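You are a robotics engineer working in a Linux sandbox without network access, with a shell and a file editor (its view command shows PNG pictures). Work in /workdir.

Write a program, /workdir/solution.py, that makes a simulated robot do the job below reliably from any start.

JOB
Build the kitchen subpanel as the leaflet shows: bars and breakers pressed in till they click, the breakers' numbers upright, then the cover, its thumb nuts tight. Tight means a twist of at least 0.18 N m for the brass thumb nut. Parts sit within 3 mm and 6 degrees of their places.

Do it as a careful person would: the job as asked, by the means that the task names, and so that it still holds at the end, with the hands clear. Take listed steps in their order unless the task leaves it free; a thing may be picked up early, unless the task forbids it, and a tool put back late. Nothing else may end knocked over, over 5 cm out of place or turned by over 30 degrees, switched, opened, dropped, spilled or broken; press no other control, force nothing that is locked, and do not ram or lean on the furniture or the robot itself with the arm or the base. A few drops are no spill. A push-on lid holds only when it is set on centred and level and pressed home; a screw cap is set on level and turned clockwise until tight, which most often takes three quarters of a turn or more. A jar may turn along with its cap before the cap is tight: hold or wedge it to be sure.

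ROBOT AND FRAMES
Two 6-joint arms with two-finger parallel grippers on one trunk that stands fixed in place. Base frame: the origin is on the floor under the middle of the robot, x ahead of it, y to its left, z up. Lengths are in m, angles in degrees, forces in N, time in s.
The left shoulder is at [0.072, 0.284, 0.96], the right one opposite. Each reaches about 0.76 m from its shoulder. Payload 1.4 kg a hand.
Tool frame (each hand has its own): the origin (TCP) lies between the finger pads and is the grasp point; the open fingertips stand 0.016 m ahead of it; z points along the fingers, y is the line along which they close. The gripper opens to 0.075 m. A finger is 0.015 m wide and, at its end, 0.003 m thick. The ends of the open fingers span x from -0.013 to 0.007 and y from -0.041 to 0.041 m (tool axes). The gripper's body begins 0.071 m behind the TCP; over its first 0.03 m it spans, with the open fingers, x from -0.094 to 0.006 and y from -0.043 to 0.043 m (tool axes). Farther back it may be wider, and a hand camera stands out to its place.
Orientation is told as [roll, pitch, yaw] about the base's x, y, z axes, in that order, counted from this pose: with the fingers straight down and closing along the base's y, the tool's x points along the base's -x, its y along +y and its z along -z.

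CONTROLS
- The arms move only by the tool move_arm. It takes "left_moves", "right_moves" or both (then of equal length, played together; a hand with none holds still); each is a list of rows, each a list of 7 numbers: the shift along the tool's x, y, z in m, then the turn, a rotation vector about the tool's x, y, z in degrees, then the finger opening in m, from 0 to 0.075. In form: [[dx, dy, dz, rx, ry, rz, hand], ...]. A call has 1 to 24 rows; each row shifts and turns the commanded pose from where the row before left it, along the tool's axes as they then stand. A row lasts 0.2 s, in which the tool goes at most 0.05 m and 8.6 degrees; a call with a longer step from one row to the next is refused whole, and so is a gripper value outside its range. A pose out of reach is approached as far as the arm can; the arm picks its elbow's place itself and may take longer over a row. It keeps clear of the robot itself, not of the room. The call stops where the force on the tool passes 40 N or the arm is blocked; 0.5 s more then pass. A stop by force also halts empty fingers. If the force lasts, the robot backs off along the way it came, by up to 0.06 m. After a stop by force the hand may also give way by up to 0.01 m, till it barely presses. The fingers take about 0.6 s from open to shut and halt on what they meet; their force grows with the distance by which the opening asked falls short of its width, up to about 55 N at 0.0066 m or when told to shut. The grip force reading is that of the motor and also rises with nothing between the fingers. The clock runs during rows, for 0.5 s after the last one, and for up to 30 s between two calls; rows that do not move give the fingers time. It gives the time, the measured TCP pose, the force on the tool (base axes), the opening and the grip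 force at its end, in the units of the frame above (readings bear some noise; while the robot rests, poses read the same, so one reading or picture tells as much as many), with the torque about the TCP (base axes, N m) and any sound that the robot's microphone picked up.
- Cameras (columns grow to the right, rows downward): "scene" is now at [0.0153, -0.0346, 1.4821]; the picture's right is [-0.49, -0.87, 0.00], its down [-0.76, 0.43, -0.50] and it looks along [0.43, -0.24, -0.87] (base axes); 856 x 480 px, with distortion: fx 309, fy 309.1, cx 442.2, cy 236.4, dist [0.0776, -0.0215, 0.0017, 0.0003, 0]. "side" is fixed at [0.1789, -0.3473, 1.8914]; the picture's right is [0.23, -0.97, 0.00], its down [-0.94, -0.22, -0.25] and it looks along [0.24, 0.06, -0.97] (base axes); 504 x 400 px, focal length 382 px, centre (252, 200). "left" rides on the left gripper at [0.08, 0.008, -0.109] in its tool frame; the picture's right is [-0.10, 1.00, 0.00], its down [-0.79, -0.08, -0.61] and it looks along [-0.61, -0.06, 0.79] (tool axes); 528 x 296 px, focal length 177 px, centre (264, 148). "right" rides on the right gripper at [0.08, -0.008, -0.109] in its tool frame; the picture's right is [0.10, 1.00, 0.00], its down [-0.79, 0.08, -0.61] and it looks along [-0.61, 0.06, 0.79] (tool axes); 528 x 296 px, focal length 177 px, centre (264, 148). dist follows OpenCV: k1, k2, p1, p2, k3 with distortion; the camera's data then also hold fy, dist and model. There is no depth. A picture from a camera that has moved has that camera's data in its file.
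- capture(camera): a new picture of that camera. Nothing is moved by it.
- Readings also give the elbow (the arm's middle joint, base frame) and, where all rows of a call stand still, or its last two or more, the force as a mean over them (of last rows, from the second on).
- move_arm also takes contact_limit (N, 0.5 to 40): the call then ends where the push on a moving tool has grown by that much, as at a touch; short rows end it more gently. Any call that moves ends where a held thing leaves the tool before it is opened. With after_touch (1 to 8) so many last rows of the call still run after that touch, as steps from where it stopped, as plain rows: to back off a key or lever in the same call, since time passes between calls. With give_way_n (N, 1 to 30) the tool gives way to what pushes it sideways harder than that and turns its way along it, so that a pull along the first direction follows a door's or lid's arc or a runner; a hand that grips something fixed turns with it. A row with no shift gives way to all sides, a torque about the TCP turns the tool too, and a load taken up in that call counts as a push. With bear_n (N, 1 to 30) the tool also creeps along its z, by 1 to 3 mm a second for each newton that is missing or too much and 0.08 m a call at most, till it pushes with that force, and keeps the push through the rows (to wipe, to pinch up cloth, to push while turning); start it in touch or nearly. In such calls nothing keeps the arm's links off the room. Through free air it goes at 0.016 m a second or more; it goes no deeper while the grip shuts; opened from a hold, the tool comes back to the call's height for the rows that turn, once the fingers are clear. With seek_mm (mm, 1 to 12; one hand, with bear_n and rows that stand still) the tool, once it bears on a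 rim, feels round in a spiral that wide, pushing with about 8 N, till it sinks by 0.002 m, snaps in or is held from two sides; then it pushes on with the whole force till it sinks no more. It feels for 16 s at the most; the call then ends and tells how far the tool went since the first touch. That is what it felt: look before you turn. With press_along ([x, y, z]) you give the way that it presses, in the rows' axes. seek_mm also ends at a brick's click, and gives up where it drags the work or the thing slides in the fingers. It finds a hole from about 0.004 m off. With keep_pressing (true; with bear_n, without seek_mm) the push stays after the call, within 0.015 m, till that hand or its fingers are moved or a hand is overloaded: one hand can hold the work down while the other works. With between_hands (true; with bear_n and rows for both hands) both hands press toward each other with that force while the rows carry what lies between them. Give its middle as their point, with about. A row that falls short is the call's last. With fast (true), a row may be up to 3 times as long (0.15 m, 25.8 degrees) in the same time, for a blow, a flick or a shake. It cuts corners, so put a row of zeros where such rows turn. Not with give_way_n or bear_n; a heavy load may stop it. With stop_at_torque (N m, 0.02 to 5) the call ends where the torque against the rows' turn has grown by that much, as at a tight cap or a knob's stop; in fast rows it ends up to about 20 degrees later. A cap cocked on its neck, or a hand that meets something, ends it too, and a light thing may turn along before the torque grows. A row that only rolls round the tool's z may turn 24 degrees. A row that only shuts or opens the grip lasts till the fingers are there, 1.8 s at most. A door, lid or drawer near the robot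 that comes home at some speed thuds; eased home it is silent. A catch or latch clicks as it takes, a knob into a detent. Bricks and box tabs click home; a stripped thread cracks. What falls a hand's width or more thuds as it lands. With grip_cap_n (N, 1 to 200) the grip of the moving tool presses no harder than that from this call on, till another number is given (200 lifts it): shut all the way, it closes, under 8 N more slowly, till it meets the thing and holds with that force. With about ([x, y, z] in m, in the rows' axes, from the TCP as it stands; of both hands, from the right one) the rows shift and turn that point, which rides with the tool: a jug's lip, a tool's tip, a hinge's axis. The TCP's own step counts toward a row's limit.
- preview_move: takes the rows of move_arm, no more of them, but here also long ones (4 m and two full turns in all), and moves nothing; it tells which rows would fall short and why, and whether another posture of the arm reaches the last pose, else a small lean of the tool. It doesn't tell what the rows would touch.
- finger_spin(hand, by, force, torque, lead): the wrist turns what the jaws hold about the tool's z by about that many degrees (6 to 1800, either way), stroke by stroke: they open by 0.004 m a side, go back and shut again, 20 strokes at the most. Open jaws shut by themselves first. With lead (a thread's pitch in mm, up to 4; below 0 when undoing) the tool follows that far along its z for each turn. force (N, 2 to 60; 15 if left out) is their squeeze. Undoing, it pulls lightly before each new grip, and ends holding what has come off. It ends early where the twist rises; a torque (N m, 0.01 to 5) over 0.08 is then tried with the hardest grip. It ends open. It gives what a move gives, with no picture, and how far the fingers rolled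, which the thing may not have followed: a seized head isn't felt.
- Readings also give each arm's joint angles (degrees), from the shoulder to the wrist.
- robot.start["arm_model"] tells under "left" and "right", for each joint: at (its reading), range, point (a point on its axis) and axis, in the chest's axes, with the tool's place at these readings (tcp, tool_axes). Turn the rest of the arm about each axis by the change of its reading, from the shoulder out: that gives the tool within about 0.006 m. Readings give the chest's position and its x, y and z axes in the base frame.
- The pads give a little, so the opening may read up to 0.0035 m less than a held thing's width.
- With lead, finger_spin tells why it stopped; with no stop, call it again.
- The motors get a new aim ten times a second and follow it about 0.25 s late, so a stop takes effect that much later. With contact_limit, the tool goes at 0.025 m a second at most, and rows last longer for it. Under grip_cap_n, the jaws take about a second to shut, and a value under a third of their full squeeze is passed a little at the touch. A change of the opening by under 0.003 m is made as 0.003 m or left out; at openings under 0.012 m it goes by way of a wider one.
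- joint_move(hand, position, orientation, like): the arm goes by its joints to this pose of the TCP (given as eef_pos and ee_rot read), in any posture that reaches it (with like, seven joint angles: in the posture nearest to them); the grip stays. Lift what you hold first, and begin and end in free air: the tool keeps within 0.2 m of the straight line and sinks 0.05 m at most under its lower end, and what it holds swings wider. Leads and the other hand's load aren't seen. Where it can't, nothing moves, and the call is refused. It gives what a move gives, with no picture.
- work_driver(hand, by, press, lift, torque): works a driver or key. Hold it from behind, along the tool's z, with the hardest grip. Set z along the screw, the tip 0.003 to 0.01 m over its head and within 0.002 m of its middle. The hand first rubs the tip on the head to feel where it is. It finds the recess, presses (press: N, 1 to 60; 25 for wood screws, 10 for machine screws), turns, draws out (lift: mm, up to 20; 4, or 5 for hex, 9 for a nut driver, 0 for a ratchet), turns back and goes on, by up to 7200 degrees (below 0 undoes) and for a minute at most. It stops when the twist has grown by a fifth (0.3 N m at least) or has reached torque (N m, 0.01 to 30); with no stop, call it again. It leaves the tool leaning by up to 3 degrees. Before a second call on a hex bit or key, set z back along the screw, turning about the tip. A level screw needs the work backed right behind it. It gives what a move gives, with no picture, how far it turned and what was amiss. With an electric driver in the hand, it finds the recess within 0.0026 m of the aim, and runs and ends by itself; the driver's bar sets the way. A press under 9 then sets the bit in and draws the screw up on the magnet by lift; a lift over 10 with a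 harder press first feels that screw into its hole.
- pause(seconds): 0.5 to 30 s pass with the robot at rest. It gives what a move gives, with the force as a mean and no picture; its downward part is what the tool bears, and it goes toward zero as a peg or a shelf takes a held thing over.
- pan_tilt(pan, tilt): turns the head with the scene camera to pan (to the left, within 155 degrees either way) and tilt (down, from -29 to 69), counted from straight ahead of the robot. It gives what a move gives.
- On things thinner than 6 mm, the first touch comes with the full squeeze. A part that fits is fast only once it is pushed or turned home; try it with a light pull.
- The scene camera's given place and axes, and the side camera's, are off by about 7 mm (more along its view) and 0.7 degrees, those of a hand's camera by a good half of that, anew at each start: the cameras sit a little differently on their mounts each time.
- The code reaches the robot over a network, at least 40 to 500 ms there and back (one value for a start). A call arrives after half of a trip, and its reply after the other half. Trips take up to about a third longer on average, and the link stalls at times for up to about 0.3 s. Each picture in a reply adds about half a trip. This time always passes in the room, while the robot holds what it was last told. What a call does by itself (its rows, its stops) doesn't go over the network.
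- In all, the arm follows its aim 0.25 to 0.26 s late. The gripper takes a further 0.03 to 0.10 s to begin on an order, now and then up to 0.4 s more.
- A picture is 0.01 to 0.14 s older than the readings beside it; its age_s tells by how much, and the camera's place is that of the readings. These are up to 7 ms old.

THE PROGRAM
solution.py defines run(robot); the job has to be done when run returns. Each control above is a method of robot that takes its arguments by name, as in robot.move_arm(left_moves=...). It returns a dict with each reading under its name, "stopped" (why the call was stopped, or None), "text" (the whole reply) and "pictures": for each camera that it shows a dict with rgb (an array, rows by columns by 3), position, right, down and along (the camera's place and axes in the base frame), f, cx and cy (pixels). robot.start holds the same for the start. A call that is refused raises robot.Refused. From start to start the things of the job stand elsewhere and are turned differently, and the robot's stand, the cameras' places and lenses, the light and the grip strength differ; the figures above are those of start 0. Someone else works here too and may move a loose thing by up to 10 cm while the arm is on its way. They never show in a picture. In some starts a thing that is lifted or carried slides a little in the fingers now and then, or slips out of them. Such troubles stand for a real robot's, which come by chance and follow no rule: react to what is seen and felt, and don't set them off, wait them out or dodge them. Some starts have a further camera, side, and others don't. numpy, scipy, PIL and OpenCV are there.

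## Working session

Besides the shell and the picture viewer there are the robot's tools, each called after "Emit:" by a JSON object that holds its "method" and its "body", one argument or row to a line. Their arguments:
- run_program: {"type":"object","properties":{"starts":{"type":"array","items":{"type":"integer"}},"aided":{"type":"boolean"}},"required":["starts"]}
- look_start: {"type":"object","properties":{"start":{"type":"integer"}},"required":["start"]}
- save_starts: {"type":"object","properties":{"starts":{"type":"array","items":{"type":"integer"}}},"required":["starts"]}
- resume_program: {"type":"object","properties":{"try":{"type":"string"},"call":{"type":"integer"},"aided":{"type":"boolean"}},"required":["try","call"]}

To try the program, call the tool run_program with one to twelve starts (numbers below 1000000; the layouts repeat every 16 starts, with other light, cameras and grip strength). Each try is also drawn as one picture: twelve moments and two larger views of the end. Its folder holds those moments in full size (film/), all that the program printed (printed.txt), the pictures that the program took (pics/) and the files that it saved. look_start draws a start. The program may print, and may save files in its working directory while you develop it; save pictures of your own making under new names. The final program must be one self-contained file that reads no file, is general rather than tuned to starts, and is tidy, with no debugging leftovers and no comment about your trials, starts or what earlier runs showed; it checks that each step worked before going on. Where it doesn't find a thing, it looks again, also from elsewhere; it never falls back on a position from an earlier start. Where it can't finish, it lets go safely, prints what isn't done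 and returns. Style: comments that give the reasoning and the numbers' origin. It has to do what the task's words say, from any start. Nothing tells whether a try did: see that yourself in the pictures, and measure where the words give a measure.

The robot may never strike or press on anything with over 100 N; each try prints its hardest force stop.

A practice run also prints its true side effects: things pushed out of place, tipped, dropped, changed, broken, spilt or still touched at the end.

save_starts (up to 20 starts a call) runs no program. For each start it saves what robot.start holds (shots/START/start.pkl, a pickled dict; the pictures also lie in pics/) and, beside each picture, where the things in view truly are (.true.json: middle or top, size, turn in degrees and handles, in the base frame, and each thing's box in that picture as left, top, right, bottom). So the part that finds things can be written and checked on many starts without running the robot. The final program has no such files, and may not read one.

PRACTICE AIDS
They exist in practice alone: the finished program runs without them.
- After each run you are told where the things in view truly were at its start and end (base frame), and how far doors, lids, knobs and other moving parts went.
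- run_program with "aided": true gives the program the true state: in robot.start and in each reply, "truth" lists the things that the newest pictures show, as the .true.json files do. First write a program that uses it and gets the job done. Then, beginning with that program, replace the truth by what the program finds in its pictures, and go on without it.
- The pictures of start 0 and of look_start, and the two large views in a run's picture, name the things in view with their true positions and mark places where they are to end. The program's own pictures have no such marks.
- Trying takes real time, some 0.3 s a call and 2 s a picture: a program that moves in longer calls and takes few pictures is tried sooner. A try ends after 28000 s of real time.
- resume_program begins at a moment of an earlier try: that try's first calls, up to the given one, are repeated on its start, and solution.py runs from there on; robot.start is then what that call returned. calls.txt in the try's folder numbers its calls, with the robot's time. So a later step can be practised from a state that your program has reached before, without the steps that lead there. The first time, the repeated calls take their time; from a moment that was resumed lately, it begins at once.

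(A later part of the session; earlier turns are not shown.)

```bash
cd /workdir; cat src/parts.py src/arm.py src/room.py src/grips.py
```

```text
from hand import *

# The box, measured in close pictures (mm). Its frame: middle of its foot, x away from the robot, y to the left.
PITCH, TRAY_FLOOR, POCKET_FLOOR, RIM, STUD_TIP = 25.4, 14, 24, 62, 78
STUDS = [(x, y) for x in (82, -82) for y in (132, -132)]
POCKETS = [(68, 0, 50), (-68, 58, 35), (-68, -58, 35)]  # middle, and half the length of its bar


def box_blocks():
    blocks = frame("steel", 100, 150, (0, RIM), 3)
    blocks += [block("floor", 97, 147, (0, 3)), block("black", 43, 131.6, (3, TRAY_FLOOR))]
    blocks += frame("black", 43, 131.6, (TRAY_FLOOR, 17.5), 4.4) + frame("black", 43, 131.6, (17.5, 20.3), 0.6)
    for x, y in STUDS:
        sx, sy = np.sign(x), np.sign(y)
        blocks += [block("steel", (67 * sx, 97 * sx), (117 * sy, 147 * sy), (RIM - 2, RIM)), disc("tin", x, y, 2.8, (RIM, STUD_TIP))]
    for x, y, half in POCKETS:
        xs, ys = (x - 10.8, x + 10.8), (y - half - 4, y + half + 4)
        blocks += [block("black", xs, ys, (3, POCKET_FLOOR))]
        blocks += frame("black", xs, ys, (POCKET_FLOOR, 24.6), 3.3) + frame("black", xs, ys, (24.6, 27.5), 0.6)
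    blocks += [block("copper", (3.8, 24.2), 125.4, (TRAY_FLOOR, TRAY_FLOOR + 0.3))]
    return blocks + [block("copper", 22.5, (y - 0.8, y + 0.8), (TRAY_FLOOR, 26.7)) for y in (np.arange(10) - 4.5) * PITCH]


BOX = Shape(box_blocks(), 0.004)
NOSE = 61  # the height of a breaker's coloured top


def breaker_blocks(paint, poles):
    """A breaker in its own frame: middle of its foot, x from the toggle towards the number."""
    half, toggle = poles * PITCH / 2 - 0.4, 5.3 + (poles - 1) * PITCH / 2
    return [block("body", 38, half, (0, 45)), block(paint, 20, half, (45, NOSE)), block("black", (-12.8, -5.6), toggle, (NOSE, 69))] + [
        disc("brass", -29, (k - (poles - 1) / 2) * PITCH, 3.5, (45, 45.5)) for k in range(poles)]


def bar_blocks(paint, screw, half):
    """A bar along y, with a screw on top and a hole across every 10 mm."""
    ys = np.arange(10 - half, half, 10)
    return [block("black", 7, half, (0, 7.8)), block(paint, 7, half, (7.8, 24))] + [disc(screw, 0, y, 3.4, (24, 26)) for y in ys] + [
        block("hole", 7.1, (y - 2.1, y + 2.1), (13.7, 17.9), 0) for y in ys]


def cover_blocks():
    blocks = [block("steel", (22.3 * s, 100 * s), 150, (0, 2)) for s in (-1, 1)]
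    blocks += [block("steel", 22.3, (128.7 * s, 150 * s), (0, 2)) for s in (-1, 1)]
    blocks += [block("body", (34.5 * s, 45.5 * s), 24.5, (2, 19.5)) for s in (-1, 1)]
    blocks += [block("yellow", (58, 88), 55, (2, 2.1)), block("white", (-88, -58), 55, (2, 2.1))]
    return blocks + [disc("bench", x, y, 3.8, (2, 2.1)) for x, y in STUDS]


def nut_blocks():
    return [disc("nut", 0, 0, 8, (0, 3.6)), disc("nut", 0, 0, 13, (3.6, 15)), disc("hole", 0, 0, 3.3, (15, 15.1))]
from parts import *

# Joint 1 has this much slack between motor and link.
SLACK = rad([0.15, 0, 0, 0, 0, 0])
# The joints' stiffness (N m a radian), from pressing on the bench, and how far each may jump when it breaks loose.
STIFFNESS, JUMP = np.array([85, 80, 80, 11.5, 11.5, 11]), rad([0.08, 0.3, 0.3, 0.1, 0.1, 0.1])
SUBSETS = np.indices((2,) * 6).reshape(6, -1).T.astype(bool)


def friction(q):
    """How far friction holds each joint behind its command. That of joints 2 and 4 grows with the weight they bear."""
    fore, hand = q[1] + q[2], q[1] + q[2] + q[3]
    load = 0.98 * np.sin(q[1]) + 0.54 * np.cos(fore) + 0.13 * np.sin(fore) - 0.19 * np.sin(hand)
    return rad([0.16, 0.12 + 0.5 * abs(load), 0.38, 0.17 + 0.3 * abs(np.sin(hand)), 0.35, 0.3])


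class Setback(Exception):
    """A step did not go as meant; what is held has to be put down, and the bench looked at anew."""


class Stopped(Setback):
    """The robot ended a move early."""


class Arm:
    """One arm: turns its readings into true poses, and true poses into rows of move_arm."""

    def __init__(self, robot, hand):
        self.robot, self.hand, self.mount = robot, hand, mount(hand)
        # Unknown and learnt from pictures: six joint offsets and the shift of the arm's base.
        self.bias, self.doubt = np.zeros(9), np.diag(np.r_[rad([2.0] * 6), [0.015] * 3] ** 2)
        self.fix, self.play, self.clicks = np.eye(4), np.zeros(6), 0
        self.load = 0.0  # the opening at which the fingers hold something
        self.wound = np.zeros(6)  # what the command has been moved on by without the tool following
        self.read = self.aim = reading(robot.start, hand)
        self.take(robot.start)
        self.opening = min(self.width, 0.075)

    def take(self, reply):
        read = reading(reply, self.hand)
        self.play = np.clip(self.play + read - self.read, -SLACK, SLACK)
        self.read, self.reply, self.width = read, reply, reply[self.hand + "_gripper_width"]
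        self.force = np.array(reply.get(self.hand + "_mean force", reply[self.hand + "_ft_force"]))

    def joints(self):
        return self.read - self.play + self.bias[:6]

    def place(self, joints):
        return self.fix @ pose(self.bias[6:]) @ forward(self.hand, joints)

    def tool(self):
        return self.place(self.joints())

    def solve(self, T):
        return inverse(self.hand, inv(self.fix @ pose(self.bias[6:])) @ T)

    def picture(self):
        cam = Camera(self.robot, self.hand)
        cam.T = self.tool() @ self.mount
        hide_gripper(cam, self.mount, self.width)
        return cam

    def learn(self, eye, spread):
        """Kalman update of the bias from a camera pose that a picture of the box gave."""
        def expected(bias):
            return pose(bias[6:]) @ forward(self.hand, self.read - self.play + bias[:6]) @ self.mount

        def gap(A, B):
            return np.r_[(inv(A) @ B)[:3, 3], logm(A[:3, :3].T @ B[:3, :3])]

        T = expected(self.bias)
        J = np.array([gap(T, expected(self.bias + 1e-5 * e)) / 1e-5 for e in np.eye(9)]).T
        # What constant offsets don't explain: about 1 mm and 0.2 degrees.
        S = J @ self.doubt @ J.T + spread + np.diag(np.r_[[0.001] * 3, rad([0.2] * 3)] ** 2)
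        K = self.doubt @ J.T @ np.linalg.inv(S)
        self.bias, self.doubt = self.bias + K @ gap(T, eye), self.doubt - K @ S @ K.T

    def believe(self, eye):
        """Takes a camera pose seen in a picture as the truth for the moves close by."""
        self.fix = eye @ inv(self.tool() @ self.mount) @ self.fix

    def rows(self, joints, shift, turn):
        """How many rows of this shift (m) and turn (degrees) each step between the joint angles takes."""
        T = forward(self.hand, joints)
        D = inv(T[:-1]) @ T[1:]
        return np.maximum(np.linalg.norm(D[:, :3, 3], axis=1) / shift, np.linalg.norm(logm(D[:, :3, :3]), axis=1) / rad(turn))

    def follow(self, joints, speed=0.2, touch=False, bend=0.0, turning=37, **options):
        """Runs through true joint angles at this speed (m/s) and turning (degrees/s) at most.

        With touch, the way may end against something."""
        way = np.array([self.joints()] + list(joints))
        fine = np.concatenate([way[:1]] + [np.linspace(a, b, 25)[1:] for a, b in zip(way, way[1:])])
        rows = np.r_[0, np.cumsum(self.rows(fine, 0.2 * speed, 0.2 * turning) + 1e-9)]
        marks = np.linspace(0, rows[-1], int(rows[-1]) + 2)
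        way = np.stack([np.interp(marks, rows, column) for column in fine.T], 1)
        # Each moving joint is led by its friction and slack; one that is to stay keeps its command, if that is in bounds.
        lead, aims, band = np.zeros(6), [self.aim], friction(self.read)
        for k in range(1, len(way)):
            step = way[min(k + 1, len(way) - 1)] - way[k - 1]
            lead = np.where(np.abs(step) > rad(0.06), np.sign(step), lead)
            stay = self.read + np.clip(self.aim - self.read, -band, band) + way[k] - way[0]
            aims.append(bend + np.where(lead == 0, stay, way[k] - self.bias[:6] + lead * (friction(way[k]) + SLACK)))
        self.drive(aims, lead, touch, **options)
        self.wound = np.zeros(6)

    def drive(self, aims, lead, touch=False, **options):
        """Runs the aims, and then works out where the command stands: it drifts by about 0.3 mm per root of mm moved."""
        before = self.read
        self.command(aims, **options)
        band, moved = friction(self.read), self.read - before
        # In free air each joint is inside its friction band, and one that has moved as it was led is near the edge.
        lag = np.clip(aims[-1] - self.read, -band, band)
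        lag += 0.6 * (moved * lead > rad(0.12)) * (lead * band - lag)
        self.aim = aims[-1] if touch else self.read + lag
        self.wound = self.wound + aims[-1] - self.aim

    def command(self, aims, shift=0.048, **options):
        """Sends joint aims as rows, split to stay within this shift and within what move_arm takes (0.05 m, 8.6 degrees)."""
        pieces = self.rows(np.array(aims), shift, 8.3).astype(int) + 1
        T = forward(self.hand, np.concatenate([aims[:1]] + [np.linspace(a, b, n + 1)[1:] for a, b, n in zip(aims, aims[1:], pieces)]))
        self.send([[*D[:3, 3], *np.degrees(logm(D[:3, :3])), self.opening] for D in inv(T[:-1]) @ T[1:]], **options)

    def send(self, moves, **options):
        for k in range(0, len(moves), 24):
            self.take(self.robot.move_arm(**{self.hand + "_moves": np.array(moves[k:k + 24], float).tolist()}, **options))
            self.clicks += "snap" in str(self.reply.get("heard"))
            stop = self.reply["stopped"] or next((key for key in self.reply if "out of reach" in key), None)
            if stop:
                self.aim = self.read
                raise Stopped(stop)
            if self.width < self.load - 0.004:
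                raise Setback("the fingers lost their hold")

    def line(self, *poses, speed=0.1, touch=False, bend=0.0):
        """Moves the tool along straight lines through true poses."""
        steps, start = [], self.tool()
        for T in poses:
            shift, turn = T[:3, 3] - start[:3, 3], logm(start[:3, :3].T @ T[:3, :3])
            n = int(max(np.linalg.norm(shift) / 0.01, np.linalg.norm(turn) / rad(4))) + 1
            steps += [pose(start[:3, 3] + shift * k / n, start[:3, :3] @ expm(turn * k / n)) for k in range(1, n + 1)]
            start = T
        self.follow(self.solve(np.array(steps))[0], speed, touch, bend)

    def nudge(self, J, want):
        """One short move by want, to which the joints add J per radian. Returns what it was expected to bring.

        Turning a joint round takes its command through the friction band, and that way adds drift. So of all subsets
        of the joints the one with the least expected miss moves."""
        band, shifts, best = friction(self.read), jacobian(self.hand, self.read)[:3], (np.inf,)
        for subset in SUBSETS[1:]:
            A = J * subset
            step = np.linalg.solve(A.T @ A + 1e-4 * np.eye(6), A.T @ want)
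            lead = np.sign(step) * subset
            extra = subset * (lead * (band + SLACK) - self.play - self.aim + self.read)
            cost = ((J @ step - want) ** 2).sum() + 2e-4 * min(np.linalg.norm(shifts @ (step + extra)), 0.02)
            cost += ((0.2 * J * extra) ** 2 + (A * JUMP) ** 2).sum()
            if cost < best[0]:
                best = cost, step, extra, lead
        self.drive(np.linspace(self.aim, self.aim + best[1] + best[2], 3), best[3])
        return J @ best[1]

    def settle(self, T, within, about, height=0.25, turn=0.04, tries=4):
        """Short moves till a point of the tool is where it would be at T. Returns the miss that is left.

        Joint 2 has by far the most friction, so a miss along its arc counts only by the factor height, a turn by turn."""
        J, weights = jacobian(self.hand, self.joints(), about), np.diag([1, 1, height, turn, turn, turn])
        weights[:2, 2] = -J[:2, 1] / J[2, 1]
        if tries and np.linalg.norm(weights @ offset(self.tool(), T, about)) > 0.008:
            self.line(T)
        miss = weights @ offset(self.tool(), T, about)
        for _ in range(tries):
            if np.linalg.norm(miss) < within:
                break
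            before, expected = miss, self.nudge(weights @ J, miss)
            miss = weights @ offset(self.tool(), T, about)
            if (before - miss) @ expected > 0.35 * expected @ expected:
                self.wound = np.zeros(6)
            elif (np.abs(self.wound) > 2 * friction(self.read) + rad(0.3)).any():
                # More than friction holds the arm back: it touches something.
                self.aim = self.aim + self.wound
                self.relax()
                break
        return np.linalg.norm(miss)

    def over(self, T, height, about):
        """The pose from which joint 2 alone lowers a point of the tool by this height to where it is at T."""
        joints = self.solve(T)[0]
        joints[1] += height / jacobian(self.hand, joints, about)[2, 1]
        return self.place(joints)

    def bend(self, force, about):
        """How far the command has to lie beyond the joints for a point of the tool to bear with this force."""
        return np.asarray(force, float) @ jacobian(self.hand, self.joints(), about)[:3] / STIFFNESS

    def lower(self, T, about):
        """Sinks by joint 2 alone till a point of the tool is as low as at T, or bears on something. Returns the readings due.

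        It isn't known how much of its friction band the command has yet to cross, so no step is longer than the way left."""
        lever, band, arm_moves = jacobian(self.hand, self.joints(), about)[2, 1], friction(self.read)[1], False
        for _ in range(5):
            left, aim = offset(self.tool(), T, about)[2] / lever, self.aim.copy()
            if left < rad(0.1):
                break
            aim[1] += left
            self.command([self.aim, aim, aim], 0.006)
            share = 1 - offset(self.tool(), T, about)[2] / lever / left
            stuck, arm_moves = arm_moves and share < 0.4, arm_moves or share * left > rad(0.15)
            if arm_moves:
                aim[1] = self.read[1] + band if share > 0.6 else max(aim[1], self.read[1] + band)
            self.aim = aim
            if stuck or aim[1] > self.read[1] + 3 * band:
                break
        return self.read + np.eye(6)[1] * offset(self.tool(), T, about)[2] / lever

    def push(self, forces, about, joints, speed=0.05):
        """Sets the command off from these joint readings so that a point of the tool bears with each of the forces in turn."""
        aims = list(joints + self.bend(np.atleast_2d(forces), about) + friction(joints) * np.eye(6)[1])
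        self.command([self.aim] + aims + aims[-1:] * 2, 0.2 * speed)
        self.aim = aims[-1]

    def relax(self):
        """Takes the command back to where the tool is, so that it doesn't spring when it comes free."""
        band = friction(self.read) / 2
        self.drive([self.aim, self.read + np.clip(self.aim - self.read, -band, band)], np.zeros(6), True)
        self.wound = np.zeros(6)

    def grip(self, opening, **options):
        self.opening, self.load = float(np.clip(opening, 0, 0.075)), 0.0
        self.send([[0] * 6 + [self.opening]], **options)
from arm import *

BENCH = 0.73
# What stands round the box on the bench, as keep-out volumes in the box's frame: the shelf with its leaflets and posts,
# the bottle, the tap, the cartons.
FURNISHINGS = [block("bench", (200, 450), 950, (88, 450)), block("bench", (200, 250), (-265, -220), (0, 90)),
               block("bench", (200, 250), (355, 400), (0, 90)), block("bench", (-80, -40), (-520, -480), (0, 74)),
               block("bench", (-100, 20), (-700, -580), (0, 20)), block("bench", (-70, 160), (-670, -610), (0, 175)),
               block("bench", (-170, 85), (465, 530), (0, 28))]
BENCH_FRONT = -0.245
# The robot's own platform and mast, in the base frame.
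TRUNK = [block("bench", (-200, 165), 430, (0, 950)), block("bench", (-100, 50), 50, (950, 1600))]
BOX_SOLID = frame("steel", 100, 150, (0, RIM), 3) + [block("steel", 80, 135, (0, 27.5))] + [
    b for x, y in STUDS for b in (block("steel", (x - 15, x + 15), (y - 15, y + 15), (RIM - 2, RIM)), disc("tin", x, y, 3, (RIM, STUD_TIP)))]


def gripper_balls():
    """Balls that fill the shut gripper: x, y, z, radius (tool frame), and the share of the opening by which each moves."""
    balls = []
    for z in np.array([14.6, 11, 7, 1, -7, -16, -27, -40, -53]) / 1000:
        x1, thick = (np.interp(-z, -FINGER[:, 0], FINGER[:, k]) for k in (2, 3))
        # What a finger touches things with is its convex hull, whose back edge runs straight from tip to root.
        x0, r = np.interp(-z, (-0.016, 0.052), (-0.006, -0.092)), thick / 2
        for side in (-1, 1):
            xs = np.linspace(x0 + 1.4 * r, x1 - r, int((x1 - x0 - thick) / max(0.009, 1.7 * r)) + 2)
            balls += [(x, side * r, z, r, side / 2) for x in xs]
            balls += [(x0 + 0.004, side * y, z, 0.0025, side / 2) for y in (0.0025, thick - 0.0025) if r > 0.004]
    # The body, its motor, the wrist and the camera on its stick, each with 3 mm to spare: they are placed less exactly.
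    balls += [(x, y, -0.086, 0.019, 0) for x in (-0.079, -0.056, -0.032, -0.009) for y in (-0.028, 0, 0.028)]
    balls += [(x, y, z, 0.007, 0) for x in (-0.091, 0.003) for y in (-0.041, 0.041) for z in (-0.074, -0.098)]
    balls += [(-CRANK, 0, -0.125, 0.04, 0), (-CRANK, 0, -HAND, 0.043, 0), (0.08, 0, -0.112, 0.025, 0),
              (0.048, 0, -0.12, 0.018, 0), (0.015, 0, -0.12, 0.018, 0)]
    return np.array(balls)


GRIPPER = gripper_balls()


def hand_balls(opening):
    """The gripper's balls (x, y, z, radius) at this opening, or at each of several."""
    return GRIPPER[:, :4] + np.multiply.outer(opening, GRIPPER[:, 4:] * (0, 1, 0, 0))


def hand_gap(T, opening, solids):
    """The least gap between the gripper and the solids, for each of the tool poses."""
    return clearance(apply(T, hand_balls(opening)[..., :3]), GRIPPER[:, 3], solids)


def up(T, height):
    return pose((0, 0, height)) @ T


def back(T, distance):
    return T @ pose((0, 0, -distance))


def lattice(low, high, step):
    """Points that fill a block, its faces included, at most a step apart."""
    return np.stack(np.meshgrid(*[np.linspace(a, b, int((b - a) / step) + 2) for a, b in zip(low, high)]), -1).reshape(-1, 3)


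def clearance(P, radii, solids, most=0.03):
    """Per row of P (rows, balls, 3): the least gap between its balls and the solids, given as (blocks, pose)."""
    flat, r = P.reshape(-1, 3).astype(np.float32), np.tile(radii.astype(np.float32), len(P))
    gap = np.full(len(flat), most, np.float32)
    x, y, z = (np.ascontiguousarray(flat[:, k]) for k in range(3))
    sole, wide = z - r - most, radii.max() + most
    for blocks, T in solids:
        lo, hi = np.array([b[0] for b in blocks]), np.array([b[1] for b in blocks])
        mid, half = apply(T, (lo.min(0) + hi.max(0)) / 2), np.abs(T[:3, :3]) @ (hi.max(0) - lo.min(0)) / 2
        near = np.nonzero((sole < mid[2] + half[2]) & (np.abs(y - np.float32(mid[1])) < half[1] + wide))[0]
        near = near[np.abs(x[near] - mid[0]) < half[0] + r[near] + most]
        if len(near):
            Q = apply(inv(T), flat[near]).T.astype(np.float32)
            least = gap[near] + r[near]
            for a, b in zip(lo.astype(np.float32), hi.astype(np.float32)):
                d = np.maximum(a[:, None] - Q, Q - b[:, None])
                least = np.minimum(least, np.sqrt((np.maximum(d, 0) ** 2).sum(0)) + np.minimum(d.max(0), 0))
            gap[near] = least - r[near]
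    return gap.reshape(P.shape[:2]).min(1)


def link_balls(arm, joints):
    """Centres of balls of 0.04 m round the forearm and the wrist's first link."""
    frames = chain(arm.hand, joints)
    elbow, knuckle, wrist = (frames[k][..., :3, 3] + arm.bias[6:] for k in (2, 3, 4))
    return np.stack([elbow, (elbow + knuckle) / 2, (elbow + 3 * knuckle) / 4, knuckle, (knuckle + wrist) / 2], -2)


def strain(joints, spare, care=1.0):
    """A cost for postures near a joint's end or at full stretch; infinite where the arm can't work with that much care."""
    margin = np.minimum(joints - LOW, HIGH - joints).min(-1)
    cost = np.maximum(1 - margin / rad(15), 0) ** 2 + 2 * np.maximum(1 - spare / 0.045, 0) ** 2 + 8 * np.maximum(1 - spare / 0.016, 0) ** 2
    return np.where((margin > care * rad(4)) & (spare > care * 0.005) & (np.abs(joints[..., 0]) < rad(80)), cost, np.inf)


def route(arm, goal, solids, balls):
    """Joint waypoints to the goal that keep the balls (tool frame) and the links clear, or None."""
    def survey_way(way):
        """Along joint angles: the gaps, and how far the balls have gone."""
        P = apply(arm.place(way), balls[:, :3])
        gap = np.minimum(clearance(P, balls[:, 3], solids), clearance(link_balls(arm, way), np.full(5, 0.04), solids))
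        return gap, np.r_[0, np.cumsum(np.linalg.norm(np.diff(P, axis=0), axis=2).max(1))]

    def toll(gap, wanted, least):
        """25 mm of room are wanted, since the arm trails its command; near its ends a way may be as tight as they are."""
        return 200 * np.maximum(np.minimum(wanted, 0.025) - gap, 0) + 2000 * np.maximum(min(least, 0.008) - 0.001 - gap, 0)

    def exits(q):
        """Straight ways out from a posture, each with its least cost: up, towards the arm's base, and back along the fingers."""
        T, inward, lengths = arm.place(q), -np.array([np.cos(q[0]), np.sin(q[0]), 0]), np.arange(0, 0.26, 0.0125)
        found = [(0.0, 0.0, [q])]
        for way in (np.array([0, 0, 1]), inward + (0, 0, 1), inward + (0, 0, 0.2), -T[:3, 2]):
            poses = pose(np.outer(lengths, way / np.linalg.norm(way))) @ T
            # The way is drawn in where it is beyond the reach, and the hand tilts where the wrist ends.
            for _ in range(3):
                poses = pose(np.outer(np.maximum(np.minimum(0.02, lengths / 4) - arm.solve(poses)[1], 0), inward)) @ poses
            joints = np.clip(arm.solve(poses)[0], np.minimum(LOW + rad(4), q), np.maximum(HIGH - rad(4), q))
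            gap, gone = survey_way(joints)
            tolls = np.maximum.accumulate(toll(gap, gap[0] + 0.2 * gone, gap[0]))
            found += [(5 * gone[k] + tolls[k], 5 * gone[k], list(joints[:k + 1:2])) for k in (2, 4, 6, 10, 14, 20)]
        return found

    outs, ins, best = exits(arm.joints()), exits(goal), (np.inf, None)
    pairs = [(max(a[0] + b[1], a[1] + b[0]), a[1] + b[1], a[2] + b[2][::-1]) for a in outs for b in ins]
    for least, length, marks in sorted(pairs, key=lambda pair: pair[0])[:200]:
        if least >= best[0] - 0.1:
            break
        gap, gone = survey_way(np.concatenate([np.linspace(p, q, int(np.abs(q - p).max() / 0.03) + 2) for p, q in zip(marks, marks[1:])]))
        cost = length + toll(gap, np.minimum(gap[0] + 0.2 * gone, gap[-1] + 0.2 * (gone[-1] - gone)), min(gap[0], gap[-1])).max()
        if cost < best[0] and gap.min() > min(gap[0], gap[-1], 0) - 0.003:
            best = cost, marks[1:]
    return best[1]
from room import *

# The place on a pad that grips: the middle of its last 10 mm.
PAD = np.array([-0.001, 0, 0.011])
FINGERS = GRIPPER[(GRIPPER[:, 4] != 0) & (GRIPPER[:, 2] > 0)]


def grips(axis, width, bites, risk=0.0, fitting=False, step=10):
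    """Grasps that close along one of a part's axes with the pads at the bites (mm), from all round that axis.

    Each is (tool pose in the part's frame, width, risk, whether the part may be fitted with it).
    For fitting, a bite's height is that of the fingers' lowest point, since that is what must clear the neighbours."""
    y, first = np.eye(3)[axis], -np.eye(3)[0 if axis == 2 else 2]
    turns = [np.c_[np.cross(s * y, z), s * y, z] for z in rot(axis, rad(np.arange(0, 360, step))) @ first for s in (1, -1)]
    tools = [pose(np.array(bite) / 1000 - R @ PAD, R) for bite in bites for R in turns]
    if fitting:
        tools = [up(T, -(((FINGERS[:, :3] - PAD) @ T[2, :3]) - FINGERS[:, 3]).min()) for T in tools if T[2, 2] < -0.45]
    return [(T, width / 1000, risk, fitting) for T in tools]


class Kind:
    """A kind of part: its shape, the ways it rests on the bench, and the ways to hold it."""

    def __init__(self, blocks, rests, grasps, alike=1, step=0.002):
        self.shape = Shape(blocks, step)
        self.blocks = [b for b in blocks if np.prod(b[1] - b[0]) > 5e-7]  # for collisions: without labels and screws
        low, high = np.min([b[0] for b in self.blocks], 0), np.max([b[1] for b in self.blocks], 0)
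        self.middle, self.size = (low + high) / 2, high - low
        self.rests = np.array([pose((0, 0, np.abs(R[2]) @ self.size / 2) - R @ self.middle, R) for R, _ in rests])
        self.fees = np.array([fee for _, fee in rests])
        self.turns = pose((0, 0, 0), rot(2, np.arange(alike) * 2 * np.pi / alike))
        tools, widths, risks, final = (np.array(v) for v in zip(*grasps))
        # With the jaws 2.5 mm off the part's faces, all else of the part has to be 2 mm from the gripper.
        keep = hand_gap(tools, widths + 0.005, [(self.blocks, np.eye(4))]) > 0.002
        clear = np.array([self.above_bench(T, tools, widths) for T in self.rests])
        keep &= clear.any(0)
        self.tools, self.widths, self.risks, self.final, self.clear = tools[keep], widths[keep], risks[keep], final[keep], clear[:, keep]
        self.centre = np.average([(lo + hi) / 2 for lo, hi, *_ in self.blocks], 0, [np.prod(hi - lo) for lo, hi, *_ in self.blocks])

    def rest(self, T):
        """The number of the way to rest that a pose (or each of several) comes nearest to."""
        return (T[..., 2, :3] @ self.rests[:, 2, :3].T).argmax(-1)

    def footprint(self, rest):
        """Points, in the part's frame, that cover what it stands over when it rests so, 8 mm above the bench."""
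        P = apply(self.rests[rest], np.concatenate([lattice(lo, hi, 0.018) for lo, hi, *_ in self.blocks]))
        return apply(inv(self.rests[rest]), np.unique((P * (1, 1, 0) + (0, 0, 0.008)).round(3), axis=0))

    @staticmethod
    def above_bench(T, tools, widths):
        """Which grasps of a part resting at T point downward and keep the gripper off the bench."""
        tools = T @ tools
        return ((apply(tools, hand_balls(widths)[..., :3])[..., 2] - GRIPPER[:, 3]).min(1) > 0.0015) & (tools[:, 2, 2] < -0.2)


# Ways to rest, each with the planner's fee for putting a part down so (infinite: it is only found so).
UPRIGHT = [(np.eye(3), 0.0)]
ON_SIDE = [(rot(0, rad(a)), 0.0) for a in (90, -90)]


def breaker(paint, poles):
    width, sides = poles * PITCH - 0.8, (0,) if poles == 1 else (-13, 0, 13)
    # Fitted by the number's half of the nose, shallow enough that the neighbours stop the fingers only 10 mm short.
    grasps = grips(1, width, [(7, 0, 51.5)], 0, True) + grips(1, width, [(x, 0, 32) for x in (-25, 25)], 0.2, step=15)
    grasps += grips(0, 40, [(0, y, 55) for y in sides], 0.1)
    grasps += grips(2, 45, [(x, y, 22.5) for x in (-31, 31) for y in sides], 0.2)
    return Kind(breaker_blocks(paint, poles), UPRIGHT + ON_SIDE + [(rot(1, rad(a)), 0.2) for a in (90, -90)], grasps)


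def bar(paint, screw, half):
    grasps = [g for y in (0, 0.45, -0.45) + (0.8, -0.8) * (half > 36) for g in grips(0, 14, [(0, y * half, 12)], abs(y), True)]
    grasps += grips(0, 14, [(0, s * half / 2, 12) for s in (-1, 1)], 0.1)
    grasps += grips(2, 24, [(x, s * 0.6 * half, 12) for x in (-2.5, 2.5) for s in (-1, 0, 1)], 0.1)
    if half < 36:
        grasps += grips(1, 2 * half, [(x, 0, 14) for x in (-2.5, 2.5)], 0.8)
    rests = UPRIGHT + [(rot(1, rad(a)), 0.0) for a in (90, -90)] + [(rot(0, rad(a)), 0.5) for a in (90, -90)]
    return Kind(bar_blocks(paint, screw, half), rests, grasps, 2)


KINDS = {"ground bar": bar("brass", "green", 50), "neutral bar": bar("tin", "tin", 35), "green breaker": breaker("green", 2),
         **{paint + " breaker": breaker(paint, 1) for paint in ("red", "blue", "white")},
         "cover": Kind(cover_blocks(), UPRIGHT, grips(0, 11, [(x, 0, 5) for x in (-40, 40)], 0, True, 5), step=0.004),
         "thumb nut": Kind(nut_blocks(), UPRIGHT, grips(1, 26, [(0, 0, 3.5)], 0, True, 5), 24, 0.0015)}
```

```bash
cd /workdir; cat src/cell.py src/search.py
```

```text
from colours import *
from devlog import *  #dev


class Thing:
    """A part: its pose T (None: not known), whether a close look bore that out, and whether it is fitted."""

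    def __init__(self, name, T=None):
        self.name, self.T, self.sure, self.home = name, T, False, False
        self.strayed = False  # it has once been lost
        self.mishaps = 0.0  # per grasp: how much went wrong with it or one like it

    kind = property(lambda self: KINDS[self.name])
    shape = property(lambda self: self.kind.shape)
    middle = property(lambda self: apply(self.T, self.kind.middle))

    def blame(self, g, amount):
        """Makes grasp number g dearer, and those within some 30 degrees and 2 cm of it."""
        tools = self.kind.tools[:, :3] / (1, 1, 1, 0.03)
        self.mishaps = self.mishaps + amount * np.exp(-2 * ((tools - tools[g]) ** 2).sum((1, 2)))

    @property
    def resting(self):
        """Whether it lies flat on the bench."""
        return np.abs((self.T - up(self.kind.rests[self.kind.rest(self.T)], BENCH))[2] / (1, 1, 1, 0.04)).max() < 0.03


def planar(T, shift, turn, tip=0.0):
    """Prior spread (columns of a twist in T's axes) of a thing that rests on a level face."""
    R = T[:3, :3].T
    return np.block([[R * (shift, shift, tip * 0.03), np.zeros((3, 3))], [np.zeros((3, 3)), R * (tip, tip, turn)]])


def diagonal(*roots):
    return scipy.linalg.block_diag(*roots)


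def loose(shift, turn):
    return np.diag([shift] * 3 + [rad(turn)] * 3)


class Cell:
    """The robot, what is known of the bench, and the moves and looks that all steps are made of."""

    def __init__(self, robot):
        self.robot, self.box, self.things, self.bench_colours = robot, None, [], {}
        self.arms = [Arm(robot, "left"), Arm(robot, "right")]
        # The thing in a hand, and the tool's pose in that thing's frame: as last seen, and as it was gripped.
        self.held = self.grasp = self.anchor = None
        self.arm, self.origin = self.arms[0], None  # the arm that moved last, and where it took the thing
        self.phantoms = []  # where a closer look showed that a thing is not

    foot = property(lambda self: inv(self.grasp)[:3, 3])
    clicks = property(lambda self: sum(arm.clicks for arm in self.arms))

    def solids(self, *without):
        top = [block("bench", (1000 * BENCH_FRONT, 250), 950, (-50, 0))]
        return [(top, self.box), (BOX_SOLID, self.box), (TRUNK, np.eye(4))] + [([b], self.box) for b in FURNISHINGS] + [
            (t.kind.blocks, t.T) for t in self.things if t.T is not None and t is not self.held and t not in without]

    def balls(self, arm):
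        balls = hand_balls(arm.width)
        if self.held and arm.load:
            load = apply(inv(self.grasp), lattice(self.held.shape.low, self.held.shape.high, 0.025))
            balls = np.r_[balls, np.c_[load, np.zeros(len(load))]]
        return balls

    def park(self, arm):
        goal = rad([65 if arm.hand == "left" else -65, -10, 10, -8, 0, 0])
        if np.abs(arm.joints() - goal).max() > rad(10):
            if self.box is None:
                arm.follow([np.r_[arm.joints()[0], goal[1:]], goal])
            else:
                self.travel(arm, goal)

    def travel(self, arm, goal):
        """Goes to these joint angles, with the other arm out of the way."""
        if abs(goal[0] - rad(65 if arm.hand == "left" else -65)) > 1e-9:
            self.park(self.arms[1 - self.arms.index(arm)])
        self.arm, arm.fix = arm, np.eye(4)
        way = route(arm, goal, self.solids(), self.balls(arm))
        if way is None:
            raise Setback("no clear way for the arm")
        arm.follow(way)

    def viewpoint(self, arm, target, eye, roll=None, room=0.029):
        """Joint angles that bring the camera near the eye point, with the target above the fingers in its picture."""
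        rng = np.random.default_rng(0)
        eyes = eye + rng.normal(size=(6000, 3)) * rng.uniform(0, 0.12, (6000, 1))
        sight = target - eyes
        sight /= np.linalg.norm(sight, axis=1, keepdims=True)
        right = np.cross(rng.normal(size=sight.shape), sight)
        right /= np.linalg.norm(right, axis=1, keepdims=True)
        T = pose(eyes, np.stack([right, np.cross(sight, right), sight], -1) @ rot(0, rad(-21))) @ inv(arm.mount)
        joints, spare = arm.solve(T)
        cost = np.linalg.norm(eyes - eye, axis=1) + 0.03 * strain(joints, spare) + 0.01 * np.abs(joints[:, 4])
        cost += 0.01 * np.abs(joints[:, 5]) if roll is None else 0.05 * np.abs(joints[:, 5] - roll)
        order = np.argsort(cost)[:min(300, np.isfinite(cost).sum())]
        balls = self.balls(arm)
        clear = order[clearance(apply(T[order], balls[:, :3]), balls[:, 3], self.solids() + self.unseen()) > room]
        return joints[clear[0]] if len(clear) else None

    def unseen(self):
        """Till all things are found, the whole bench counts as covered to the height of the tallest."""
        known = self.things and all(t.T is not None for t in self.things)
        return [] if known else [([block("bench", 250, 950, (0, 105))], self.box)]

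    def scene(self, cam=None, arm=None):
        """All placed things as (shape, pose), the box first, and the Things that go with them."""
        if self.held and arm:
            self.held.T = cam.T @ inv(arm.mount) @ inv(self.grasp)
        placed = [t for t in self.things if t.T is not None and (arm or t is not self.held)]
        return [(BOX, self.box)] + [(t.shape, t.T) for t in placed], [None] + placed

    def locate(self, arm, cam, shift=0.003, turn=0.5):
        """Corrects the camera's pose by the box and what is fixed in it, if enough of that shows."""
        shapes, things = self.scene(cam, arm)
        guess = cam.T
        fit = Fit(cam, shapes, [k for k, t in enumerate(things) if t is None or t.home], [], loose(shift, turn), BENCH)
        self.last_locate = (fit.count, max(fit.share[0], fit.borne), fit.x * 1e3, fit.share[0], fit.borne)  #dev
        if fit.count < 150 or max(fit.share[0], fit.borne) < 0.4:
            cam.T = guess
            return None
        arm.learn(cam.T, fit.spread)
        arm.believe(cam.T)
        return fit

    def calibrate(self, arm):
        """Four views of the box from different postures give the camera's mount and the joints' offsets."""
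        side, views = 1 if arm.hand == "left" else -1, []
        for dx, dy, height, roll in ((-0.15, 0.1, 0.32, 0), (-0.05, 0.15, 0.27, 70), (-0.2, 0, 0.24, -60), (0, 0.05, 0.29, 0)):
            joints = self.viewpoint(arm, apply(self.box, (0, 0, 0.03)), apply(self.box, (dx, side * dy, height)), side * rad(roll))
            if joints is not None:
                self.travel(arm, joints)
                views.append((arm.picture(), arm.read, arm.play))
        arm.mount = true_mount(arm.hand, [v[0] for v in views], arm.width)
        for k, (cam, arm.read, arm.play) in enumerate(views):
            arm.fix = np.eye(4)
            cam.T = arm.tool() @ arm.mount
            hide_gripper(cam, arm.mount, arm.width)
            self.locate(arm, cam, *((0.015, 2.5) if k == 0 else (0.007, 1.2)))
        return [v[0] for v in views]

    def refit(self, arm, cam, thing, shift=0.004, turn=4, tip=0.0):
        """Refines the pose of a resting thing in a picture. Returns the share of its edges that were found."""
        shapes, things = self.scene(cam, arm)
        k = things.index(thing)
        fit = Fit(cam, shapes, [k], [k], diagonal(np.zeros((6, 0)), planar(thing.T, shift, rad(turn), rad(tip))), BENCH)
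        thing.T = fit.things[k][1]
        return fit
from cell import *

BENCH_TOP = [block("bench", (1000 * BENCH_FRONT, 215), (-660, 600), (-1, 0))]
FAR = 9.0


def head_picture(cell, pan):
    for arm in cell.arms:
        cell.park(arm)
    cell.robot.pan_tilt(pan=float(pan), tilt=52)
    cam = Camera(cell.robot, "scene")
    for arm in cell.arms:
        joints = chain(arm.hand, arm.joints())
        links = np.concatenate([np.linspace(a[:3, 3], b[:3, 3], 5) for a, b in zip(joints, joints[1:])])
        cover_up(cam.hidden, cam, [([block("body", 60, 60, 60)], pose(p)) for p in links])
    return cam


def find_box(cell):
    """Finds the box by its copper and its edges. Its pose as the head camera gives it anchors all that follows."""
    look, rng = Look(BOX, "copper"), np.random.default_rng(0)
    for pan in (-5, -30, 20, -15, 10):
        cam = head_picture(cell, pan)
        P = cam.on_plane(np.stack(np.meshgrid(np.arange(cam.w), np.arange(cam.h)), -1), BENCH)
        cam.free = FAR * (1 - cam.hidden) * (np.abs(P[..., 0] - 0.58) < 0.33) * (np.abs(P[..., 1]) < 0.75)
        # Wherever the robot stands, the strip 0.4 to 0.64 m ahead of it is mostly bare bench.
        weigh_colours(cam, bench_colour(cam.image[(np.abs(P[..., 0] - 0.52) < 0.12) & (np.abs(P[..., 1]) < 0.9)]))
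        seeds = look.seeds([cam], [np.eye(4)], 12000, rng)
        seeds = seeds[seeds[:, 0, 0] > 0.85]
        if len(seeds):
            rough = look.climb([cam], seeds, rng)[0][0]
            root = diagonal(np.zeros((6, 0)), np.diag([0.008, 0.008, 0.004, 0.003, 0.003, 0.04]))
            fit = max((Fit(cam, [(BOX, pose(shift) @ rough)], [0], [0], root, BENCH)
                       for shift in ((0, 0, 0), (0, 0.012, 0), (0, -0.012, 0), (-0.008, 0, 0))), key=lambda f: f.share[0])
            if fit.share[0] > 0.45:
                T = fit.things[0][1]
                cell.box = pose((*T[:2, 3], BENCH), rot(2, logm(T[:3, :3])[2]))
                cam.T = cell.box @ inv(T) @ cam.T
                return cam
    return None


def head_view(cell, turn):
    """A picture from the head, turned by so many degrees from the box, with the camera's pose corrected by the box."""
    cam = head_picture(cell, np.degrees(np.arctan2(cell.box[1, 3], cell.box[0, 3])) + turn)
    shapes, things = cell.scene()
    Fit(cam, shapes, [k for k, t in enumerate(things) if t is None or t.home], [], loose(0.005, 0.5), BENCH)
    return cam


def hand_view(cell, arm, target, eye):
    """A picture from a hand; target and eye are in the box's frame."""
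    joints = cell.viewpoint(arm, apply(cell.box, target), apply(cell.box, eye))
    if joints is None:
        return []
    cell.travel(arm, joints)
    cam = arm.picture()
    cell.locate(arm, cam)
    return [cam]


def claim(cell, cam, *without):
    """Frees those pixels of a picture for the search that show bench top, or parts other than those known."""
    first = cam.bench is None
    if first:
        cam.bench = cover_up(np.zeros_like(cam.hidden), cam, [(BENCH_TOP, cell.box)]) * (1 - cam.hidden)
        cam.bench *= 1 - cover_up(np.zeros_like(cam.hidden), cam, [(FURNISHINGS + [block("steel", 103, 153, (0, RIM))], cell.box)])
    known = [([(lo - 0.002, hi + 0.002) for lo, hi, *_ in t.kind.blocks], t.T) for t in cell.things if t.T is not None and t not in without and t is not cell.held]
    cam.free, cam.explained = FAR * cam.bench * (1 - cover_up(np.zeros_like(cam.hidden), cam, known)), np.zeros_like(cam.hidden)
    if first:
        # A picture with little bench in it goes by the last one of its camera that had enough.
        if np.count_nonzero(cam.free) > 6000:
            cell.bench_colours[cam.name] = bench_colour(cam.image[cam.free > 0])
        weigh_colours(cam, cell.bench_colours.get(cam.name, COLOURS[0, 0]))


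def explain(cam, shapes, v, u):
    """For these pixels: the depth of the scene of known things, and the odds of the paint that it has there."""
    depth, paint, up, _ = cast(cam.T[:3, 3], cam.rays(np.c_[u, v]), shapes, BENCH)
    # Bench in deep shade looks like a side of it.
    return depth, np.maximum(cam.odds[v, u, 2 * paint + (up < 0.5)], np.where(paint == 0, cam.odds[v, u, 1], -1)).astype(float)


def claim_all(cell, cam, thing):
    """Frees for the search also what lies in or on the box and the known things."""
    claim(cell, cam, thing)
    shapes = [s for s, t in zip(*cell.scene()) if t is not thing]
    empty = np.zeros_like(cam.hidden)
    mask = cover_up(empty.copy(), cam, [(BENCH_TOP, cell.box)]) * (1 - cover_up(empty, cam, [(FURNISHINGS, cell.box)])) * (1 - cam.hidden)
    for v, u in np.array_split(np.array(np.nonzero(mask)), 24, 1):
        depth, odds = explain(cam, shapes, v, u)
        cam.free[v, u], cam.explained[v, u] = depth + 0.002, np.maximum(odds, 0)
    # The known things' outlines are uncertain by a pixel.
    cam.explained = cv2.dilate(cam.explained, np.ones((2, 2)))


def detect(cell, cams, thing, near=None, within=0.15, askew=False):
    """The best-supported poses for a thing, the best first: resting on the bench, or with askew tilted and up to 8 cm higher."""
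    look, rests, rng = look_of(thing.name), thing.kind.rests, np.random.default_rng(0)
    for cam in cams:
        (claim_all if askew else claim)(cell, cam, thing)
    if askew:
        tilts = Rotation.from_rotvec(rng.normal(size=(3000, 3)) * rng.uniform(0, 0.5, (3000, 1))).as_matrix()
        rests = pose(rng.uniform(0, 0.08, (3000, 1)) * (0, 0, 1), tilts) @ rng.choice(rests, 3000)
    seeds = look.seeds(cams, rests, 15000 if askew else 3000, rng)
    if near is not None:
        seeds = seeds[np.linalg.norm(apply(seeds, look.middle[None])[:, 0] - near, axis=1) < within]
    # No thing stands inside another: its core, 8 mm in from each face, has to be clear of them all.
    core = look.middle + np.maximum(thing.kind.size / 2 - 0.008, 0) * (np.indices((3, 3, 3)).reshape(3, -1).T - 1)
    seeds = seeds[clearance(apply(seeds, core), np.zeros(len(core)), cell.solids(thing)[1:]) > -0.008 * askew]
    if near is None:
        for name, middle in cell.phantoms:
            seeds = seeds[(name != thing.name) | (np.linalg.norm(apply(seeds, look.middle[None])[:, 0] - middle, axis=1) > 0.025)]
    if not len(seeds):
        return []
    poses, scores, agreements = look.climb(cams, seeds, rng)
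    for keep in (24, 6) if askew else ():
        seeds = np.concatenate([poses, seeds])
        poses, scores, agreements = look.climb(cams, seeds, rng, keep, (0, 0, 0))
    return list(poses[(agreements > (0.1 if askew else 0.2)) & (scores > 0.6 * scores[0])])


def weigh_poses(cell, arm, cam, thing, poses):
    """Draws the scene pixel by pixel with the thing at each pose.

    Returns per pose: by how much it beats the scene without the thing, per pixel of it, and the number of those pixels."""
    mask = cover_up(np.zeros_like(cam.hidden), cam, [([(thing.shape.low, thing.shape.high)], T) for T in poses]) * (1 - cam.hidden)
    step = int(mask.sum() / 4000) + 1
    v, u = np.argwhere(mask)[::step].T
    behind, without = explain(cam, [s for s, t in zip(*cell.scene(cam, arm)) if t is not thing], v, u)
    rows = []
    for T in poses:
        dist, paint, up, which = cast(cam.T[:3, 3], cam.rays(np.c_[u, v]), [(thing.shape, T)], BENCH)
        front = (which == 0) & (dist < behind)
        rows.append((step * (cam.odds[v, u, 2 * paint + (up < 0.5)] - without)[front].sum(), step * front.sum()))
    return np.array(rows, float).T


def examine(cell, arm, cam, thing, reach=0.02):
    """Sets a thing's pose by a close picture, trying it also the other way round. Returns whether it is there."""
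    claim(cell, cam, thing)
    old = thing.T
    poses = [old] + ([] if thing.sure else detect(cell, [cam], thing, thing.middle, reach)[:3])
    found = []
    for T in poses:
        for flip in (0, np.pi) if "breaker" in thing.name and not thing.sure else (0,):
            thing.T = T @ pose((0, 0, 0), rot(2, flip))
            fit = cell.refit(arm, cam, thing, tip=0 if thing.resting else 5)
            found.append((thing.T, fit.share.max()))
    gains, areas = weigh_poses(cell, arm, cam, thing, [T for T, _ in found])
    shares = np.array([share for _, share in found])
    k = (gains / (areas.max() + 1) + shares).argmax()
    note("examine", thing.name, fmt(gains / (areas + 1), 2), fmt(areas[k], 0), fmt(shares, 2), k, fmt(six(inv(old) @ found[k][0]), 0))  #dev
    show(cell, cam, [found[k][0]], thing)  #dev
    thing.sure = areas[k] > 150 and shares[k] > 0.3 and gains[k] / areas[k] + 2 * shares[k] > 1.1
    thing.T = found[k][0] if thing.sure else old
    return thing.sure


def refit_held(cell, arm, cam):
    """Finds the held thing's pose in the fingers. Between flat pads it can slide two ways and turn about the closing axis."""
    thing, rng, tool, cell.grasp = cell.held, np.random.default_rng(0), cam.T @ inv(arm.mount), cell.anchor
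    shapes, things = cell.scene(cam, arm)
    k = things.index(thing)
    claim(cell, cam)
    cam.free = FAR * (1 - cam.hidden)
    slides = pose(PAD + rng.normal(size=(3000, 3)) * (0.015, 0, 0.015), rot(1, rng.normal(size=3000) * 0.08)) @ pose(-PAD)
    slides = tool @ slides @ inv(cell.anchor)
    rough = foremost(slides, look_of(thing.name).score([cam], slides)[0], 3, 0.006)
    # Blur makes a thing look nearer or farther, so along the line of sight a picture hardly outweighs the pose at the grip.
    ray = (cam.T[:3, 3] - thing.middle) @ thing.T[:3, :3]
    priors = [(thing.T, 0.0015 * (np.eye(3) - 0.65 * np.outer(ray, ray) / (ray @ ray)), 3)] + [(T, 0.003 * np.eye(3), 4) for T in rough]
    poses, shares = [], []
    for T, slide, doubt in priors:
        grasp, shapes[k] = inv(T) @ tool, (thing.shape, T)
        turn = grasp[:3, :3] * rad([0.7, doubt, 0.7])
        root = np.block([[slide @ grasp[:3, :3] * (1, 0.25, 1), np.cross(apply(grasp, PAD), turn.T).T], [np.zeros((3, 3)), turn]])
        fit = Fit(cam, shapes, [k], [k], diagonal(np.zeros((6, 0)), root), BENCH)
        poses.append(fit.things[k][1]), shares.append(fit.share[k])
    gains, areas = weigh_poses(cell, arm, cam, thing, poses)
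    turns = np.linalg.norm(logm((inv(thing.T) @ poses)[:, :3, :3]), axis=1)
    merits = gains / (areas.max() + 1) + shares - 2 * turns ** 2 - 0.1 * (np.arange(len(poses)) > 0)
    best = merits.argmax()
    cell.last_held = (merits, np.array(shares), [inv(tool) @ T for T in poses], best)  #dev
    cell.grasp = inv(poses[best]) @ tool
    if best:
        cell.anchor = cell.grasp
    return shares[best]


def survey_views(cell):
    """Pictures of the whole bench, in sets, each from other places than the one before."""
    left, right = cell.arms
    for shift in (0, 0.06, -0.05):
        cams = [head_view(cell, -18 + 250 * shift)]
        for arm, spots in ((left, ((0.14, 0.05), (-0.17, 0))), (right, ((0.14, -0.1), (0.08, -0.33), (-0.12, -0.42), (-0.16, -0.2)))):
            for x, y in spots:
                cams += hand_view(cell, arm, (x, y + shift, 0), (x - 0.03, y + 2 * shift, 0.26))
        yield cams


def find_missing(cell, cams):
    """Looks in the pictures for each thing whose pose isn't known. One that has strayed may also lie askew or in the box."""
    for thing in cell.things:
        if thing.T is None:
            poses = detect(cell, cams, thing)[:1]
            if thing.strayed:
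                askew = detect(cell, cams, thing, askew=True)[:2]
                # With three more ways to move, a pose askew always fits a little better.
                handicaps = [1.2] * len(poses) + [1] * len(askew)
                poses += askew
                if poses:
                    gains, areas = sum(weigh_poses(cell, None, cam, thing, poses) for cam in cams)
                    note("strayed", thing.name, fmt(gains, 0), fmt(areas, 0), [fmt(six(inv(cell.box) @ T), 0) for T in poses])  #dev
                    k = (gains * handicaps).argmax()
                    poses = [poses[k]] * int(gains[k] > 0.25 * areas[k])
            thing.T, thing.sure = next(iter(poses), None), False
            for cam in cams[-1:] if thing.strayed and poses else (): show(cell, cam, poses, thing)  #dev
    return all(thing.T is not None for thing in cell.things)


def survey(cell, cams=()):
    """Looks over the bench till all things are found."""
    cams = list(cams)
    for more in survey_views(cell):
        cams = cams[-12:] + more
        if find_missing(cell, cams):
            break


def look_again(cell, arm, thing, centre):
    """Finds a thing that is not where it was: first from above that place, then over the whole bench."""
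    thing.T, thing.strayed, cams, (x, y, _) = None, True, [], apply(inv(cell.box), centre)
    for dx, dy in ((-0.03, 0), (-0.08, 0.1), (-0.08, -0.1)):
        cams += hand_view(cell, arm, (x, y, 0), (x + dx, y + dy, 0.27))
    find_missing(cell, cams)
    if thing.T is None:
        survey(cell, cams)
```

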